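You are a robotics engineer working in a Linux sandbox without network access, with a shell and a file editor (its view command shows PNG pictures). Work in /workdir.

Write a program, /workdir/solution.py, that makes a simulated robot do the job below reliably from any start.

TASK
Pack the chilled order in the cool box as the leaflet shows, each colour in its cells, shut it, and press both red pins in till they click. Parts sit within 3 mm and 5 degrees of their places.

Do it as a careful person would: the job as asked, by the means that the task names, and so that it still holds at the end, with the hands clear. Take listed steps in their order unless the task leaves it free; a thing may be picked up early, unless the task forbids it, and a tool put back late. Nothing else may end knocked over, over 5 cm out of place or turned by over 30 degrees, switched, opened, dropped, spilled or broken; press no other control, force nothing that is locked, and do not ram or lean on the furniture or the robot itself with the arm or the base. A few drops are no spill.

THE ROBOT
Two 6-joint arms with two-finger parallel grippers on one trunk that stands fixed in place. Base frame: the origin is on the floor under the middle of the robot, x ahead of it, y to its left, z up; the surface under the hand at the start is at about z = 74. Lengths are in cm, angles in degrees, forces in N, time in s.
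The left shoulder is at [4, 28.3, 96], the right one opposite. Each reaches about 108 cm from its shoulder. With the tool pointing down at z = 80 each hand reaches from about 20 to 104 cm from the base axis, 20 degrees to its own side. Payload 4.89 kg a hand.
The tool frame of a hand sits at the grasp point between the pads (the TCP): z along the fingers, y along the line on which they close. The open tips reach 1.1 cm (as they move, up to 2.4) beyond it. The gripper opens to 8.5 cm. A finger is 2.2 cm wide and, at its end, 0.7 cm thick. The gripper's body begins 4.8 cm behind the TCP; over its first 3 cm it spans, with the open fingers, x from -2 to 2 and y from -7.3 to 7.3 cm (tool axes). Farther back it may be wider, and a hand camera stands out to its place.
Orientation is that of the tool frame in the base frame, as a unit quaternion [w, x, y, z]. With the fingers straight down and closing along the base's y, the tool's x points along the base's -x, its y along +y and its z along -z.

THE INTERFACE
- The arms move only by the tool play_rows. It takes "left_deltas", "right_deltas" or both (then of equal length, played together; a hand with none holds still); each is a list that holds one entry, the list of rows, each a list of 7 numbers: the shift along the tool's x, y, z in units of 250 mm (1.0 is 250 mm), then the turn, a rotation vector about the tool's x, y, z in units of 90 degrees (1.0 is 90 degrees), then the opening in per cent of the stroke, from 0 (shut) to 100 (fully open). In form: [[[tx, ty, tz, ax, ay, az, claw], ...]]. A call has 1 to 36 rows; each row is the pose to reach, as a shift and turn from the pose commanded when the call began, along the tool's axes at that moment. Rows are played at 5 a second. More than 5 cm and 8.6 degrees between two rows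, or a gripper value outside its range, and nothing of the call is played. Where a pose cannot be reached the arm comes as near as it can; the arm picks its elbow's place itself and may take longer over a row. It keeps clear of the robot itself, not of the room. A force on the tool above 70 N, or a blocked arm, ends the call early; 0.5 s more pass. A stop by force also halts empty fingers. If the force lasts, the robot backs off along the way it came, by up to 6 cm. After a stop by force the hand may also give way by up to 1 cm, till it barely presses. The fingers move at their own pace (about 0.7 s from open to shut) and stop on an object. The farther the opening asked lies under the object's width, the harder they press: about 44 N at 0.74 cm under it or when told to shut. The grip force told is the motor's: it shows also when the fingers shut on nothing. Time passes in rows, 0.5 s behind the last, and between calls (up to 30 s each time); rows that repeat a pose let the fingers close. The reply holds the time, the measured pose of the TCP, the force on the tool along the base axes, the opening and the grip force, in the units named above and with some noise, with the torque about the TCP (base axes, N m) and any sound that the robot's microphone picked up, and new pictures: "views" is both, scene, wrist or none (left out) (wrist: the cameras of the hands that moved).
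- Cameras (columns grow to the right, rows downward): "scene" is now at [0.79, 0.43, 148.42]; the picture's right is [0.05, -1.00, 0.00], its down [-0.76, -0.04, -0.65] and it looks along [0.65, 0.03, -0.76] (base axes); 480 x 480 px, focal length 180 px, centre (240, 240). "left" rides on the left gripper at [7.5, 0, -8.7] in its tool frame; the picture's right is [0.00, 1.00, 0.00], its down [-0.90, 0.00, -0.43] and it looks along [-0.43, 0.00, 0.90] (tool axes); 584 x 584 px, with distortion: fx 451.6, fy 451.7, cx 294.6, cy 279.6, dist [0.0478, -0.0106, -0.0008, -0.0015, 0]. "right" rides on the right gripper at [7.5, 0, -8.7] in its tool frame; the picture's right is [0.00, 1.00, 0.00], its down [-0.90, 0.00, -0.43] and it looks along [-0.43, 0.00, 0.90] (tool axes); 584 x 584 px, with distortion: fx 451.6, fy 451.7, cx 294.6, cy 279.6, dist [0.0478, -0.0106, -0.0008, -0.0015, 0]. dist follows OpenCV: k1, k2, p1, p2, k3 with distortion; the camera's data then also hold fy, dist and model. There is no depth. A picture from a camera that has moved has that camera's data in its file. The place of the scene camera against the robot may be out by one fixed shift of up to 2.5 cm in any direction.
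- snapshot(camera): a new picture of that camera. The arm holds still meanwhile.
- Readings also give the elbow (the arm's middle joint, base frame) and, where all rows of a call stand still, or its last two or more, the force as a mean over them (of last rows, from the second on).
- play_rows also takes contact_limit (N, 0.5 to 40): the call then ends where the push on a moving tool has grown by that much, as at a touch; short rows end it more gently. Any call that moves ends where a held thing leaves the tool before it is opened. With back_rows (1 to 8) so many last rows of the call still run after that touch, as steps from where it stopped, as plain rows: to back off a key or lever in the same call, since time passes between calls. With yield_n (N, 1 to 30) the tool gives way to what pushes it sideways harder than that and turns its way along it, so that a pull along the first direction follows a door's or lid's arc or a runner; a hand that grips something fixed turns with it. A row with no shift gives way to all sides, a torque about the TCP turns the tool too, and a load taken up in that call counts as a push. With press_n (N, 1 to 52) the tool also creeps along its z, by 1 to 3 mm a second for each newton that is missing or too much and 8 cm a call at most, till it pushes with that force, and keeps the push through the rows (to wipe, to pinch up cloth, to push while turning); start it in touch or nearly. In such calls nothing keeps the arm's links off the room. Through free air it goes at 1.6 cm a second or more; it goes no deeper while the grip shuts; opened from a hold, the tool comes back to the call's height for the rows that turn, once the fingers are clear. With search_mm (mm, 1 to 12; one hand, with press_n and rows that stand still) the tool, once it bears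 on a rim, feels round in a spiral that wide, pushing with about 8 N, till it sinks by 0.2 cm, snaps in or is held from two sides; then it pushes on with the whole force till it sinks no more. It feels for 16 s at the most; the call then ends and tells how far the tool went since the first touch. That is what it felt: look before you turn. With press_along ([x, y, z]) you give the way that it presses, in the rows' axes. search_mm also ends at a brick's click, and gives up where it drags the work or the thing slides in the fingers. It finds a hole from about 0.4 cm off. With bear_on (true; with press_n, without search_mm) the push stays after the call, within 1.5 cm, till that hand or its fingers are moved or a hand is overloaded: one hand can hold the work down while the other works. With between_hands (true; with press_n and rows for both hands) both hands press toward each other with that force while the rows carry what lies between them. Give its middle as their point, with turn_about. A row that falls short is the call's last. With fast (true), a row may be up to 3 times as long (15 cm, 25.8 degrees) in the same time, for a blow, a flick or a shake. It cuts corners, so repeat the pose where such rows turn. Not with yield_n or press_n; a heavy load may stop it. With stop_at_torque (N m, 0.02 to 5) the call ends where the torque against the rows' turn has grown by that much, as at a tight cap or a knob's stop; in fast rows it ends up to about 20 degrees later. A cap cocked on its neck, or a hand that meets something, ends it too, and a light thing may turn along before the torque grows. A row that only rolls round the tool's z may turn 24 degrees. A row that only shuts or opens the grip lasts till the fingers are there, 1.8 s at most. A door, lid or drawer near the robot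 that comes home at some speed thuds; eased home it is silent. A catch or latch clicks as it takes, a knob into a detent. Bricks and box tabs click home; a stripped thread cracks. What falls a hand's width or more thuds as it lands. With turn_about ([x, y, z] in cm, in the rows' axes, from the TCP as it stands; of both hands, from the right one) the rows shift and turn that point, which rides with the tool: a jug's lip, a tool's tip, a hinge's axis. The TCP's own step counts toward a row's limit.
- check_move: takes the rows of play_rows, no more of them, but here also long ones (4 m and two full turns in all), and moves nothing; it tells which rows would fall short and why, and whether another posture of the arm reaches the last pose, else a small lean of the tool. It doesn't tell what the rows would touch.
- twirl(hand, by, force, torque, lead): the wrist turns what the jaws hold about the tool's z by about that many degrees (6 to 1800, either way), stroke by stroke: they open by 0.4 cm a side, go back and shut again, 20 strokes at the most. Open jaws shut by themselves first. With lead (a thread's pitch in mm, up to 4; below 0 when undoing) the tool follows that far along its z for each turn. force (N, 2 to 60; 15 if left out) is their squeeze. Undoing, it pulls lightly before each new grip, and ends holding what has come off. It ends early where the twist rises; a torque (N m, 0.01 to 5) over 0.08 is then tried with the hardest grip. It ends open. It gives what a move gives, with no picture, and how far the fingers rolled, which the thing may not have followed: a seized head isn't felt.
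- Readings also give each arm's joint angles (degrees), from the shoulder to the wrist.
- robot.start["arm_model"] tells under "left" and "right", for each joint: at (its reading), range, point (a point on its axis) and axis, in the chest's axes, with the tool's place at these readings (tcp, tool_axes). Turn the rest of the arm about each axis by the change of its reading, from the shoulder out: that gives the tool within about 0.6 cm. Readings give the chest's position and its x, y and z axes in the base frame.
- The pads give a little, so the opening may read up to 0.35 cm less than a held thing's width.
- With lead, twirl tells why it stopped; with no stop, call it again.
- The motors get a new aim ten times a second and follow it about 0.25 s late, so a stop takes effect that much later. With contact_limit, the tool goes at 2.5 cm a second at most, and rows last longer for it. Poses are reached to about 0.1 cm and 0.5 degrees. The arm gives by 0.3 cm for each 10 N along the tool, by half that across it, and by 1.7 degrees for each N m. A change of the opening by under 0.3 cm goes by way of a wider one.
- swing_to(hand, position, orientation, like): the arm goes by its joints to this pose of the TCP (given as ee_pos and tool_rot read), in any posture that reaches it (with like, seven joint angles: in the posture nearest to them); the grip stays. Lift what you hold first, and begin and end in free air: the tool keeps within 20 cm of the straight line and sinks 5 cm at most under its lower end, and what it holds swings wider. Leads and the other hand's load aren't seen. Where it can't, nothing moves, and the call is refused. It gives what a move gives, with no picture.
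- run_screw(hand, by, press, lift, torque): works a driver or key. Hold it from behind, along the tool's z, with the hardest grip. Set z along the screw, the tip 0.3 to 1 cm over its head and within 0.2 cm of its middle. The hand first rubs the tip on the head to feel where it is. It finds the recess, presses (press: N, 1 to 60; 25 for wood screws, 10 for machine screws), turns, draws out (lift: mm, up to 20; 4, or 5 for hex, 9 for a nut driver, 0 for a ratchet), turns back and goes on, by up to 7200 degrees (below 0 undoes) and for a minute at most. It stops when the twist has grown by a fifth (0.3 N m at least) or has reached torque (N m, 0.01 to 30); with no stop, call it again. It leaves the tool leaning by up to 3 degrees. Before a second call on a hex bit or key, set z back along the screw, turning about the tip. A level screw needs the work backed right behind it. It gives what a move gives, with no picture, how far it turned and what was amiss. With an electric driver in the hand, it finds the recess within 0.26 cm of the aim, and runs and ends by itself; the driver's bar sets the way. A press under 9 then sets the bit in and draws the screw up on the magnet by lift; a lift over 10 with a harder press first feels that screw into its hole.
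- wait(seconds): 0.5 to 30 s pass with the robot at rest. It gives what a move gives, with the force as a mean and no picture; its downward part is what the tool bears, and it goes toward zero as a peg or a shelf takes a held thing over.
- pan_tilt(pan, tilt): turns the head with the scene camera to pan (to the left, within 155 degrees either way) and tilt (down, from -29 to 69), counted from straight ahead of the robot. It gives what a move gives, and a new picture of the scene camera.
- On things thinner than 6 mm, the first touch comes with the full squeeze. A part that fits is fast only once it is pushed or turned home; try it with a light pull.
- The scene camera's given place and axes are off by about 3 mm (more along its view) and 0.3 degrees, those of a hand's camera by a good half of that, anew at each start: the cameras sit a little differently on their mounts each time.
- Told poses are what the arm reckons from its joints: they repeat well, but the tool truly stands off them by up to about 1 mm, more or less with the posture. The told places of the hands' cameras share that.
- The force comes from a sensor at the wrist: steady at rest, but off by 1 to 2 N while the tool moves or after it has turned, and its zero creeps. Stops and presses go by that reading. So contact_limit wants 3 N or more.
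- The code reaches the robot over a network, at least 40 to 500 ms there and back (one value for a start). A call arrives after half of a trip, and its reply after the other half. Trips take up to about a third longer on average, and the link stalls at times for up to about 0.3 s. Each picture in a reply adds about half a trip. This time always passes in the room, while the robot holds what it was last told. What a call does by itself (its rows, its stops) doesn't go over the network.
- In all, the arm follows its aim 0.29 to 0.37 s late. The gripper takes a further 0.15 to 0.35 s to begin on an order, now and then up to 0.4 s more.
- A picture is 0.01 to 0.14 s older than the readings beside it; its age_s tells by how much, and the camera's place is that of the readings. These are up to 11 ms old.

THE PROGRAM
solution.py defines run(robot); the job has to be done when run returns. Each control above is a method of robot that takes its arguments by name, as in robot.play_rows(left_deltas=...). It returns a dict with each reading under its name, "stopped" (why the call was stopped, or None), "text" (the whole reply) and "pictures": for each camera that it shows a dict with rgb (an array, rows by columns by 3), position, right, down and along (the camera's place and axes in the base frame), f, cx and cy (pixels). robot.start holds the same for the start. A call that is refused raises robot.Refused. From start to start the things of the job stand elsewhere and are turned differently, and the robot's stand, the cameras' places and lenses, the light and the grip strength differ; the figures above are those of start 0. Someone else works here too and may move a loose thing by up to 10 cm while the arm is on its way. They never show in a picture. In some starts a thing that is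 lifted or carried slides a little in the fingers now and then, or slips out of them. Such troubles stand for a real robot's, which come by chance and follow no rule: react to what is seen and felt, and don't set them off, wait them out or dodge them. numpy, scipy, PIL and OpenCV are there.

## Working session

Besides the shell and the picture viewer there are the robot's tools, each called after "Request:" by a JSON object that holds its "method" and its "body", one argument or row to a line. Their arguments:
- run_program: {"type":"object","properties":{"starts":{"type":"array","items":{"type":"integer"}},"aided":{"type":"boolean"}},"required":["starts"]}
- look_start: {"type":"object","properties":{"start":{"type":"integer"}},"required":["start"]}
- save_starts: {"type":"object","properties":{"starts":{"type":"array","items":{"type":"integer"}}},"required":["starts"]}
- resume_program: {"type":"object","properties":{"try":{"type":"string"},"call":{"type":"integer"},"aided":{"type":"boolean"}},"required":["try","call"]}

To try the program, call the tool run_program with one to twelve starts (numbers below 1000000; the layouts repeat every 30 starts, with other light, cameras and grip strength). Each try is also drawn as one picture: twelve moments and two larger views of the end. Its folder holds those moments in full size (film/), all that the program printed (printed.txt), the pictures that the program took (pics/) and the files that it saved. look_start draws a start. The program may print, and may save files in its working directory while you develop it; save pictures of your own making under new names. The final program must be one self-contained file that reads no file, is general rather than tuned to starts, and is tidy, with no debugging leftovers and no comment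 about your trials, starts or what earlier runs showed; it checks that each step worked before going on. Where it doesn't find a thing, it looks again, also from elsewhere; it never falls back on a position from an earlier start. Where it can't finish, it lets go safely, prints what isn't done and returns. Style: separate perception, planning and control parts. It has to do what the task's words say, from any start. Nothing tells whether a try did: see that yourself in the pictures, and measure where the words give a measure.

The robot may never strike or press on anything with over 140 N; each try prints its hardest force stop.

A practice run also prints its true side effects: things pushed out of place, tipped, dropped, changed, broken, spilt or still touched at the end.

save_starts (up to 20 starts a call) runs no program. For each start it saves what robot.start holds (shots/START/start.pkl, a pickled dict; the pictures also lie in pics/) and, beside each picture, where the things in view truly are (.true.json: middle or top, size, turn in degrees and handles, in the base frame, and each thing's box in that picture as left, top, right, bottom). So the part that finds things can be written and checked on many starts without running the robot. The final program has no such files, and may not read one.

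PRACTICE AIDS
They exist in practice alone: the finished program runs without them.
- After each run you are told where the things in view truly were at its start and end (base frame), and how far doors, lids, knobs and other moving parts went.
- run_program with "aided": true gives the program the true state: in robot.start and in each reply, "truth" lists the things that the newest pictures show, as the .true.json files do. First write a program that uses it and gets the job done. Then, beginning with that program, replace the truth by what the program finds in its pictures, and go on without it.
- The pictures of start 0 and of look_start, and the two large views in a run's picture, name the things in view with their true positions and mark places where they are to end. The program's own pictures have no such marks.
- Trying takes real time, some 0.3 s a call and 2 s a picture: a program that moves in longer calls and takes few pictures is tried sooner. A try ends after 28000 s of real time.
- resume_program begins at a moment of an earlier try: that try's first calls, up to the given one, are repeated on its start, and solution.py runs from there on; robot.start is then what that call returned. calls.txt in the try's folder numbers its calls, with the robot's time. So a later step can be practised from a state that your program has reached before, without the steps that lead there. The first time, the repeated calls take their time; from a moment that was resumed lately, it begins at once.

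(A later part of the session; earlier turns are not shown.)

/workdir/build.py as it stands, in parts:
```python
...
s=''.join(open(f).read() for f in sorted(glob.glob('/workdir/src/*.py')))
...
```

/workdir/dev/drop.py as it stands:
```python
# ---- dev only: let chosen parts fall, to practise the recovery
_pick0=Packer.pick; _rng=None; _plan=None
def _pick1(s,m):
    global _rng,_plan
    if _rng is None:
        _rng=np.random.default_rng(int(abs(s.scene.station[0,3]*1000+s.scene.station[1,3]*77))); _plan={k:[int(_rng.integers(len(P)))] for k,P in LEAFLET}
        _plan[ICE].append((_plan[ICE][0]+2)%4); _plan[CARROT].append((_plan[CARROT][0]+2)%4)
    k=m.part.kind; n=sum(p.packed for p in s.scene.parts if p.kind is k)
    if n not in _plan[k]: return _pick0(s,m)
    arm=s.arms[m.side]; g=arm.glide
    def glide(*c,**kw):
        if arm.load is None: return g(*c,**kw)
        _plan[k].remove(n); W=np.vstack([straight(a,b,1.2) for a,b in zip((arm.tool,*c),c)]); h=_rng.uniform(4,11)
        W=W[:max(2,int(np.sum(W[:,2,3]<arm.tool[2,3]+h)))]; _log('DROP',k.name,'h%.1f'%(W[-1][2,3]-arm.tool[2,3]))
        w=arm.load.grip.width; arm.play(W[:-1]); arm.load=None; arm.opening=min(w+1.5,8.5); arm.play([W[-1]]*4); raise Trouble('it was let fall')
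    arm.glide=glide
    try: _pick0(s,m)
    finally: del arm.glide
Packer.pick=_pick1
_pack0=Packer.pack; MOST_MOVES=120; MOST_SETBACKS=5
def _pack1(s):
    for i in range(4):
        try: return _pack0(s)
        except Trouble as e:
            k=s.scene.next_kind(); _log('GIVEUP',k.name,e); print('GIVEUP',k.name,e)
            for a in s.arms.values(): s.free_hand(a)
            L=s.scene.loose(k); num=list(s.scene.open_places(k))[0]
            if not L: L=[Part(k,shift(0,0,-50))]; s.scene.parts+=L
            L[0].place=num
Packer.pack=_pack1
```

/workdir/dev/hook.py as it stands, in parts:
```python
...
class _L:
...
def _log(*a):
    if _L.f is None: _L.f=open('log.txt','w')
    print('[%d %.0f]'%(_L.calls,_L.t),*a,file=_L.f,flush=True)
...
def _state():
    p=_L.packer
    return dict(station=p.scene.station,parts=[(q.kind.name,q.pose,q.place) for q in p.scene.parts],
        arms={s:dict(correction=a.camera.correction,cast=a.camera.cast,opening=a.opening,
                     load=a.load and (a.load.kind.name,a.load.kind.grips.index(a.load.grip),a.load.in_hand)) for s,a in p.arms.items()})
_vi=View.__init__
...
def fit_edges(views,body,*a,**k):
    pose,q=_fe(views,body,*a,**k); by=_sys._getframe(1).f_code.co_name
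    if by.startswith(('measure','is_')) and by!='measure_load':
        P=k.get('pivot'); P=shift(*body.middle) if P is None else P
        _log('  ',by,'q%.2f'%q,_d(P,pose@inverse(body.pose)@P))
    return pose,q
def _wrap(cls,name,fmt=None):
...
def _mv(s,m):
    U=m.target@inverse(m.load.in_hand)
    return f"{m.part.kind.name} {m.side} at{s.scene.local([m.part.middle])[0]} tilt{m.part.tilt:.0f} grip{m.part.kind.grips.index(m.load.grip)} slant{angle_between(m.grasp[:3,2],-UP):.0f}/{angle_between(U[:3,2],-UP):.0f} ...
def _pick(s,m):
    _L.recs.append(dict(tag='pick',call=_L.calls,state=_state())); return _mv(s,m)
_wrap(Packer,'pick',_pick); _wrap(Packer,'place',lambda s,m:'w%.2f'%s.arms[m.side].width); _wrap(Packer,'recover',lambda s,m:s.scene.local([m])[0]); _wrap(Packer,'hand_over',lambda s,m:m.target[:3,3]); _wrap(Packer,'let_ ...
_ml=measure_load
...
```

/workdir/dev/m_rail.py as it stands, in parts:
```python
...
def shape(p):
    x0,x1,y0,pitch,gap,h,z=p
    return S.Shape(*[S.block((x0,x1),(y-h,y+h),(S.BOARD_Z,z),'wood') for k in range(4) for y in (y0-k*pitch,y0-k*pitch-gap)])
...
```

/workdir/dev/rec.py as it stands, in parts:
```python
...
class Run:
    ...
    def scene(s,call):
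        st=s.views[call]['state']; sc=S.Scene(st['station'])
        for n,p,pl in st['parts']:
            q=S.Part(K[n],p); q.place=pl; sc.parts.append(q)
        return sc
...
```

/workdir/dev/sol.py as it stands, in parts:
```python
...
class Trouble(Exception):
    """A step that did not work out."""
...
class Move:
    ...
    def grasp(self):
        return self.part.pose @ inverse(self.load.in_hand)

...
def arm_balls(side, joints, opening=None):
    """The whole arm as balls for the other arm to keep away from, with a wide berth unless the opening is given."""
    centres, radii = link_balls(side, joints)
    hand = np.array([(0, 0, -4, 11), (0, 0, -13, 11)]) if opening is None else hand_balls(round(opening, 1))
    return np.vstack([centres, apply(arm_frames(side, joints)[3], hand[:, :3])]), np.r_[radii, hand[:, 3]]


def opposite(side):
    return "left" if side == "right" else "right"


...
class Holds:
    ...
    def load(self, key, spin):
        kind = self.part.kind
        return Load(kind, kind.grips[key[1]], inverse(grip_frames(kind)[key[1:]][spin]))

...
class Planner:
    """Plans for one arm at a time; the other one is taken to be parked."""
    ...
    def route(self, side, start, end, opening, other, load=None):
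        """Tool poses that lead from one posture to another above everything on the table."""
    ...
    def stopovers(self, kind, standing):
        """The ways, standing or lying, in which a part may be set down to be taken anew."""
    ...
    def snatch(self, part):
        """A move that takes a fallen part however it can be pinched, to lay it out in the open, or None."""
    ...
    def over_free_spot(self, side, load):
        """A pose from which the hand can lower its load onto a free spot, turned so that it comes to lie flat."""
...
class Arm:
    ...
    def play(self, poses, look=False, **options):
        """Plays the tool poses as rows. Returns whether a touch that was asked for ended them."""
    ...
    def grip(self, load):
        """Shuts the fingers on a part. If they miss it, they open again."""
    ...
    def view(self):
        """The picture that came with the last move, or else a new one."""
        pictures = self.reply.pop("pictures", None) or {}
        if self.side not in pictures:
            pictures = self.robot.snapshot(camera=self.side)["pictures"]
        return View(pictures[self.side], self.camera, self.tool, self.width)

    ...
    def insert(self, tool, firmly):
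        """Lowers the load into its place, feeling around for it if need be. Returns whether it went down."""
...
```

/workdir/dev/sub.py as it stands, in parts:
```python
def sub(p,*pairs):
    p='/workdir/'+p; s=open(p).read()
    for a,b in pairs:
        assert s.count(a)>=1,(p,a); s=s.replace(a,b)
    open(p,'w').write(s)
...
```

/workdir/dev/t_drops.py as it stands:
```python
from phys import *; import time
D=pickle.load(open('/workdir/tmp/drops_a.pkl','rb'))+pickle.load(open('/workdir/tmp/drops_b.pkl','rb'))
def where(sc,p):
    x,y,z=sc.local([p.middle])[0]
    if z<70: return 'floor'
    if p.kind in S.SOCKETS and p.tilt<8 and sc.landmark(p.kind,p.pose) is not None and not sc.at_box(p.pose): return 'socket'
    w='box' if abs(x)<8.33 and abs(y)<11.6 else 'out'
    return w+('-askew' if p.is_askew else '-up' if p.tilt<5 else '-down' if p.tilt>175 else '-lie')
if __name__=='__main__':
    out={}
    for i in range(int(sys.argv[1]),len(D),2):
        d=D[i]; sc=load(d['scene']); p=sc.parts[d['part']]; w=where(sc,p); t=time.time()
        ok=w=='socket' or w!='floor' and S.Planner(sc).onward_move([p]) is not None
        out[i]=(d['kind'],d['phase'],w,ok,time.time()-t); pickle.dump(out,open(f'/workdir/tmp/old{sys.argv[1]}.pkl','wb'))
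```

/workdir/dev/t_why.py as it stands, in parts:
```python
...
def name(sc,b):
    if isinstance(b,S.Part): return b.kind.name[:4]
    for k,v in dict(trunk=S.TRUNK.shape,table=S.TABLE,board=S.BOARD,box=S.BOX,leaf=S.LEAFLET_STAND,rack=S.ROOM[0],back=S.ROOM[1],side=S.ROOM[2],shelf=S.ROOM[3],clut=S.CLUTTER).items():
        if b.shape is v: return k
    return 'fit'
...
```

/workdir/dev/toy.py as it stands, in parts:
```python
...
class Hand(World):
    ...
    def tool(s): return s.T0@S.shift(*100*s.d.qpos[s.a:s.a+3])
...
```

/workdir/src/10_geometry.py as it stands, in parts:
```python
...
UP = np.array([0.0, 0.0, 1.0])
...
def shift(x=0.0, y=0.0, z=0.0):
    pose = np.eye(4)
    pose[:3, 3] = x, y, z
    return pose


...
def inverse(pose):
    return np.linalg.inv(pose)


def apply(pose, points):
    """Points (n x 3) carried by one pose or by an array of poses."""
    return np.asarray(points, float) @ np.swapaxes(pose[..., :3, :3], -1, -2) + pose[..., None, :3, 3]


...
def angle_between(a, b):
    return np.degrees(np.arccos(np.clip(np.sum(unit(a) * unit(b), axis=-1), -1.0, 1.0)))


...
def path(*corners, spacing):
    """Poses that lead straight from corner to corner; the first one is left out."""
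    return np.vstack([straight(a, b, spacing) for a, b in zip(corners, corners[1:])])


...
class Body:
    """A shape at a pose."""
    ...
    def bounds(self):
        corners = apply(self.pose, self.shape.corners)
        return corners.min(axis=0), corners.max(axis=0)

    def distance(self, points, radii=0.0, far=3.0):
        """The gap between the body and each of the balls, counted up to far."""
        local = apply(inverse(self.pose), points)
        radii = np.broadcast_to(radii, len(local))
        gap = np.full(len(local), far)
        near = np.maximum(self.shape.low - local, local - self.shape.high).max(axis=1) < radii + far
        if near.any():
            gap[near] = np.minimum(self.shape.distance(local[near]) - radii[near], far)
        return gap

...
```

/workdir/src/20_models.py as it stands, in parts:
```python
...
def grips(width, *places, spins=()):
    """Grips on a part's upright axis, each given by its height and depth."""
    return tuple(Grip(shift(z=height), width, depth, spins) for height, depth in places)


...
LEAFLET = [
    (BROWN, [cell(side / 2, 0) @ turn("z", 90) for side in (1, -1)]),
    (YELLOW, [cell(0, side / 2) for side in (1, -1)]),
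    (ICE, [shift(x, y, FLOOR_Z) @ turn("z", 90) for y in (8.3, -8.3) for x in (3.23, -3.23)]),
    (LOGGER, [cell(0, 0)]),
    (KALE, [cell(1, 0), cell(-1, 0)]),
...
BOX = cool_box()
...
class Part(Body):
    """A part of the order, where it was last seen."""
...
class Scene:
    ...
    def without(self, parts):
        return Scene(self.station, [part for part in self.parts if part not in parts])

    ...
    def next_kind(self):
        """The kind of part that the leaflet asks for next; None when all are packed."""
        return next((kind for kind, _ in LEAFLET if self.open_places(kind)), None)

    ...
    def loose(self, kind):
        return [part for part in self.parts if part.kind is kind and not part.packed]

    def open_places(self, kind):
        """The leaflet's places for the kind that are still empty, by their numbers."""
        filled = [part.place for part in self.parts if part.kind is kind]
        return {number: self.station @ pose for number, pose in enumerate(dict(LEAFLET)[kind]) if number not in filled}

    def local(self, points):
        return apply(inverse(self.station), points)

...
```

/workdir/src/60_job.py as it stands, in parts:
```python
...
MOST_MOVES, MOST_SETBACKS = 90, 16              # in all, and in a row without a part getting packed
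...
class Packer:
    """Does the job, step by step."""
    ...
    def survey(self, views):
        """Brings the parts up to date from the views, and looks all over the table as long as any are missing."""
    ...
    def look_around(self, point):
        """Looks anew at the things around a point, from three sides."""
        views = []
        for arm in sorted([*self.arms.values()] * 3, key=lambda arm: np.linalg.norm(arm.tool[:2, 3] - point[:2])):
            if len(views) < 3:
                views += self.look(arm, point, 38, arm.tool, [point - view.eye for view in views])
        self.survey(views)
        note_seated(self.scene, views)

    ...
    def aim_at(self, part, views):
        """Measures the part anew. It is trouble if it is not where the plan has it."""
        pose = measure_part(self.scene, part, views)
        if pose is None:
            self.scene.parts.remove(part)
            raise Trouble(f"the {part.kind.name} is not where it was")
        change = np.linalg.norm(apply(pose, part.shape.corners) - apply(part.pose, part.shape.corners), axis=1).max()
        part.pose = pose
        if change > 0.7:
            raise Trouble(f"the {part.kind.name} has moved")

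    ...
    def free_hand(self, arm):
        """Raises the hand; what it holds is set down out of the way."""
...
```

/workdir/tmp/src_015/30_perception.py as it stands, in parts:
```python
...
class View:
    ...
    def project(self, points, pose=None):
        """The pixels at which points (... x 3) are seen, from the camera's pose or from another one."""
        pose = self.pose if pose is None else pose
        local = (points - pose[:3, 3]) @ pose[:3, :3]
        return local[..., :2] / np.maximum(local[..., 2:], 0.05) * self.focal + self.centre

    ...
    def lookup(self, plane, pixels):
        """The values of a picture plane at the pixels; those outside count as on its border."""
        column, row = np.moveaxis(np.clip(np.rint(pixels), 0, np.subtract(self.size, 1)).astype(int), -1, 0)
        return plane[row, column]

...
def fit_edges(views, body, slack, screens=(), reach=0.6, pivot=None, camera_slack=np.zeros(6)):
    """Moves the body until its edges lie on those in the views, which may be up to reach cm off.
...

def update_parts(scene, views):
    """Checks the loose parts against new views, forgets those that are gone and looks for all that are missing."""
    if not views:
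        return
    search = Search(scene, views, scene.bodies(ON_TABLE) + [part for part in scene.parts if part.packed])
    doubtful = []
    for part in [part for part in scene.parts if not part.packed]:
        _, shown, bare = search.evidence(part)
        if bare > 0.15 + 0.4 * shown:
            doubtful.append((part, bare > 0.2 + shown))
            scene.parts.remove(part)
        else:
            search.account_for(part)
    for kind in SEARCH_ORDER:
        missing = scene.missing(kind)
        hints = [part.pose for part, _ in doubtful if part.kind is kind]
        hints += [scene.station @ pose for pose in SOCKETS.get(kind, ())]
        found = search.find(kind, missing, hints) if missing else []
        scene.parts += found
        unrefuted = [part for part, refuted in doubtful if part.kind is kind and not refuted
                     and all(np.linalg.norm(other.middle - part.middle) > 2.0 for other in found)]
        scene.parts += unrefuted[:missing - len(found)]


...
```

```bash
cd /workdir && cat > /tmp/e1.py <<'E'
import sys; sys.path.insert(0,'dev')
from sub import *
sub('src/30_perception.py',('''def update_parts(''','''def update_station(scene, views):
    """Follows the box, with all that is packed in it, if the views show that its board has been pushed."""
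    box = Body(BOX, scene.station)
    views = [view for view in views if view.lookup(view.clear, view.project(box.middle))]
    if views:
        pose, confirmed = fit_edges(views, box, (0.5, 0.5, 0.0, 0.0, 0.0, 1.0), scene.parts, 1.0)
        if confirmed > 0.75 and box.displacement(pose) > 0.2:
            for part in scene.parts:
                part.pose = pose @ inverse(box.pose) @ part.pose if part.packed else part.pose
            scene.station = pose


def update_parts('''))
sub('src/10_geometry.py',('''    def distance(self, points, radii=0.0, far=3.0):''','''    def displacement(self, pose):
        """How far any of its corners would be from where it is now, if the body took that pose."""
        return np.linalg.norm(apply(pose, self.shape.corners) - apply(self.pose, self.shape.corners), axis=1).max()

    def distance(self, points, radii=0.0, far=3.0):'''))
sub('src/60_job.py',('''        change = np.linalg.norm(apply(pose, part.shape.corners) - apply(part.pose, part.shape.corners), axis=1).max()
        part.pose = pose
''','''        change, part.pose = part.displacement(pose), pose
'''),('''        self.survey(views)
        note_seated''','''        update_station(self.scene, views)
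        self.survey(views)
        note_seated'''))
sub('dev/hook.py',('''    U=m.target@inverse(m.load.in_hand)
''','''    U=m.delivery; g=m.load.grip
    if m.target is None or g is None: return f"{m.part.kind.name} {m.side} at{s.scene.local([m.part.middle])[0]} tilt{m.part.tilt:.0f} slant{angle_between(m.grasp[:3,2],-UP):.0f} roll{np.degrees(np.arcsin(m.grasp[2,1])):.0f} "+(f"SNATCH w{g.width:.1f}+{g.skew:.1f} d{g.depth} {m.lengthwise}" if g else f"SHOVE {U[:3,3]-m.grasp[:3,3]}")
'''),("_wrap(Packer,'pick',_pick);","_wrap(Packer,'pick',_pick); _wrap(Packer,'shove',_pick);"),
("load=a.load and (a.load.kind.name,a.load.kind.grips.index(a.load.grip),a.load.in_hand))","load=a.load and (a.load.kind.name,(*a.load.kind.grips,a.load.grip).index(a.load.grip)%len(a.load.kind.grips),a.load.in_hand))"),
("if by.startswith(('measure','is_'))","if by.startswith(('measure','is_','update_st'))"))
open('dev/drop.py','w').write('''# ---- dev only: let chosen parts fall, to practise the recovery
_rng=None; _plan=None; _due=[None]
def _setup(s):
    global _rng,_plan
    _rng=np.random.default_rng(int(abs(s.scene.station[0,3]*1000+s.scene.station[1,3]*77))+_SEED)
    _plan={k:list(_PLAN.get(k.name.split()[0],[])) for k,_ in LEAFLET}
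def _fall(arm,W,name):
    _log('DROP',name,_L.packer.scene.local([(W[-1]@arm.load.in_hand)[:3,3]])[0]); w=arm.load.grip.width; _due[0]=None
    if len(W)>1: arm.play(W[:-1])
    arm.load=None; arm.opening=min(w+1.5,8.5); arm.play([W[-1]]*4); raise Trouble('it was let fall')
_pick0=Packer.pick
def _pick1(s,m):
    k=m.part.kind; n=sum(p.packed for p in s.scene.parts if p.kind is k); arm=s.arms[m.side]; _due[0]=None
    due=[x for x in _plan[k] if x[0]==n]
    if not due or m.place is None: return _pick0(s,m)
    if due[0][1]=='carry': _pick0(s,m); _plan[k].remove(due[0]); _due[0]=k; return
    g=arm.glide
    def glide(*c,**kw):
        if arm.load is None: return g(*c,**kw)
        _plan[k].remove(due[0]); W=path(arm.tool,*c,spacing=1.2); _fall(arm,W[:max(2,int(np.sum(W[:,2,3]<arm.tool[2,3]+_rng.uniform(6,12))))],k.name)
    arm.glide=glide
    try: _pick0(s,m)
    finally: del arm.glide
Packer.pick=_pick1
_go0=Packer.go
def _go1(s,arm,joints,look=False):
    if arm.load is None or _due[0] is None: return _go0(s,arm,joints,look)
    o=s.arms[opposite(arm.side)]; W=s.planner.route(arm.side,arm.joints,joints,arm.spread,arm_balls(o.side,o.joints),arm.load)
    W=path(arm.tool,*W,spacing=1.0); _fall(arm,W[:max(1,int(len(W)*_rng.uniform(.08,1)))],arm.load.kind.name)
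Packer.go=_go1
_pack0=Packer.pack; MOST_MOVES=200; MOST_SETBACKS=10
def _skip(s,k):
    L=s.scene.loose(k); num=list(s.scene.open_places(k))[0]
    if not L: L=[Part(k,shift(0,0,-50))]; s.scene.parts+=L
    L[-1].place=num
def _pack1(s):
    _setup(s)
    for k,P in LEAFLET:
        for _ in range(len(P)-1-max([x[0] for x in _plan[k]],default=-1)): _skip(s,k)
        done=sum(p.packed for p in s.scene.parts if p.kind is k); _plan[k]=[(a+done,b) for a,b in _plan[k]]
    for i in range(4):
        try: _pack0(s); break
        except Trouble as e:
            k=s.scene.next_kind(); _log('GIVEUP',k.name,e); print('GIVEUP',k.name,e)
            for a in s.arms.values(): s.free_hand(a)
            _skip(s,k)
    if not _PLAN.get('pin'): raise Trouble('practice over')
Packer.pack=_pack1
''')
open('dev/d_strips.py','w').write("_SEED=1; _PLAN={k:[(0,'carry'),(0,'lift'),(1,'carry'),(1,'carry')] for k in ('brown','yellow')}\n")
open('dev/d_rest.py','w').write("_SEED=1; _PLAN={'ice':[(0,'carry'),(1,'carry'),(1,'lift')],'kale':[(0,'carry')],'temperature':[(0,'carry')],'carrot':[(0,'carry')],'lid':[(0,'carry'),(0,'carry')],'pin':[(0,'carry'),(0,'lift'),(1,'carry')]}\n")
E
python3 /tmp/e1.py; python3 build.py hook d_strips drop; cd dev; . ./env.sh; cat > /tmp/a.py <<'E'
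import sys; sys.path.insert(0,'/workdir/dev')
from t_drops import *
for i in (0,3,43,97,46,99,28,89,166,6):
    d=D[i]; sc=load(d['scene']); p=sc.parts[d['part']]; P=S.Planner(sc); t=time.time(); m=P.snatch(p)
    if m is None: print(i,'none'); continue
    t1=time.time(); P2=S.Planner(sc.without([p])); T=P2.over_free_spot(m.side,m.load); q=S.Part(p.kind,T@m.load.in_hand)
    print(i,p.kind.name,'%.1f %.1f'%(t1-t,time.time()-t1),sc.local([q.middle])[0],'tilt %.0f'%q.tilt,'slant %.0f'%S.angle_between(T[:3,2],-S.UP),'low',q.bounds[0][2].round(1))
    if p.kind is S.LID: print(len(P2.stopovers(S.LID,True)))
E
python3 /tmp/a.py; python3 t_plan.py 0 1
```

```text
0 brown strip 0.4 0.0 [-36.96 -38.79  92.33] tilt 39 slant 20 low 90.3
3 brown strip 1.0 0.0 [-36.96 -38.79  92.64] tilt 24 slant 20 low 90.3
43 lid 0.2 0.0 [-35.59 -20.17  94.3 ] tilt 2 slant 0 low 90.3
5
0 [74. 12.] 24 t55 ice _R0:38/52>>up(11.1) ice _R2:0/0>>lie(18.7) ice _R3:30/60>>up(13.3) temp_R1:23/22>>lie(13.9) temp_R0:60/30(8.6) pin_L2:33/30(7.2)
1 [79.  7.] 24 t55 ice _R3:7/8>>lie(18.7) ice _R3:30/60>>up(13.2) temp_R1:30/60>>up(11.7) carr_R1:15/15>>lie(12.4) carr_L0:60/30(7.5) pinR3:23/23(8.0)Traceback (most recent call last):
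  File "/tmp/a.py", line 6, in <module>
    t1=time.time(); P2=S.Planner(sc.without([p])); T=P2.over_free_spot(m.side,m.load); q=S.Part(p.kind,T@m.load.in_hand)
                                                     ~~~~~~~~~~~~~~~~~^^^^^^^^^^^^^^^
  File "/workdir/dev/sol.py", line 1716, in over_free_spot
    raise Trouble("the table has no free spot")
sol.Trouble: the table has no free spot
```

```bash
cd /workdir && ls && wc -l src/*.py && cat /tmp/a.py && cat build.py
```

```text
build.py
dev
pics
runs
shots
solution.py
src
start0
tmp
   261 src/10_geometry.py
   356 src/20_models.py
   517 src/30_perception.py
   596 src/40_planning.py
   155 src/50_control.py
   373 src/60_job.py
  2258 total
import sys; sys.path.insert(0,'/workdir/dev')
from t_drops import *
for i in (0,3,43,97,46,99,28,89,166,6):
    d=D[i]; sc=load(d['scene']); p=sc.parts[d['part']]; P=S.Planner(sc); t=time.time(); m=P.snatch(p)
    if m is None: print(i,'none'); continue
    t1=time.time(); P2=S.Planner(sc.without([p])); T=P2.over_free_spot(m.side,m.load); q=S.Part(p.kind,T@m.load.in_hand)
    print(i,p.kind.name,'%.1f %.1f'%(t1-t,time.time()-t1),sc.local([q.middle])[0],'tilt %.0f'%q.tilt,'slant %.0f'%S.angle_between(T[:3,2],-S.UP),'low',q.bounds[0][2].round(1))
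    if p.kind is S.LID: print(len(P2.stopovers(S.LID,True)))
import glob,sys
s=''.join(open(f).read() for f in sorted(glob.glob('/workdir/src/*.py')))
open('/workdir/dev/sol.py','w').write(s)
for extra in sys.argv[1:]: s+='\n\n'+open(f'/workdir/dev/{extra}.py').read()
open('/workdir/solution.py','w').write(s)
```

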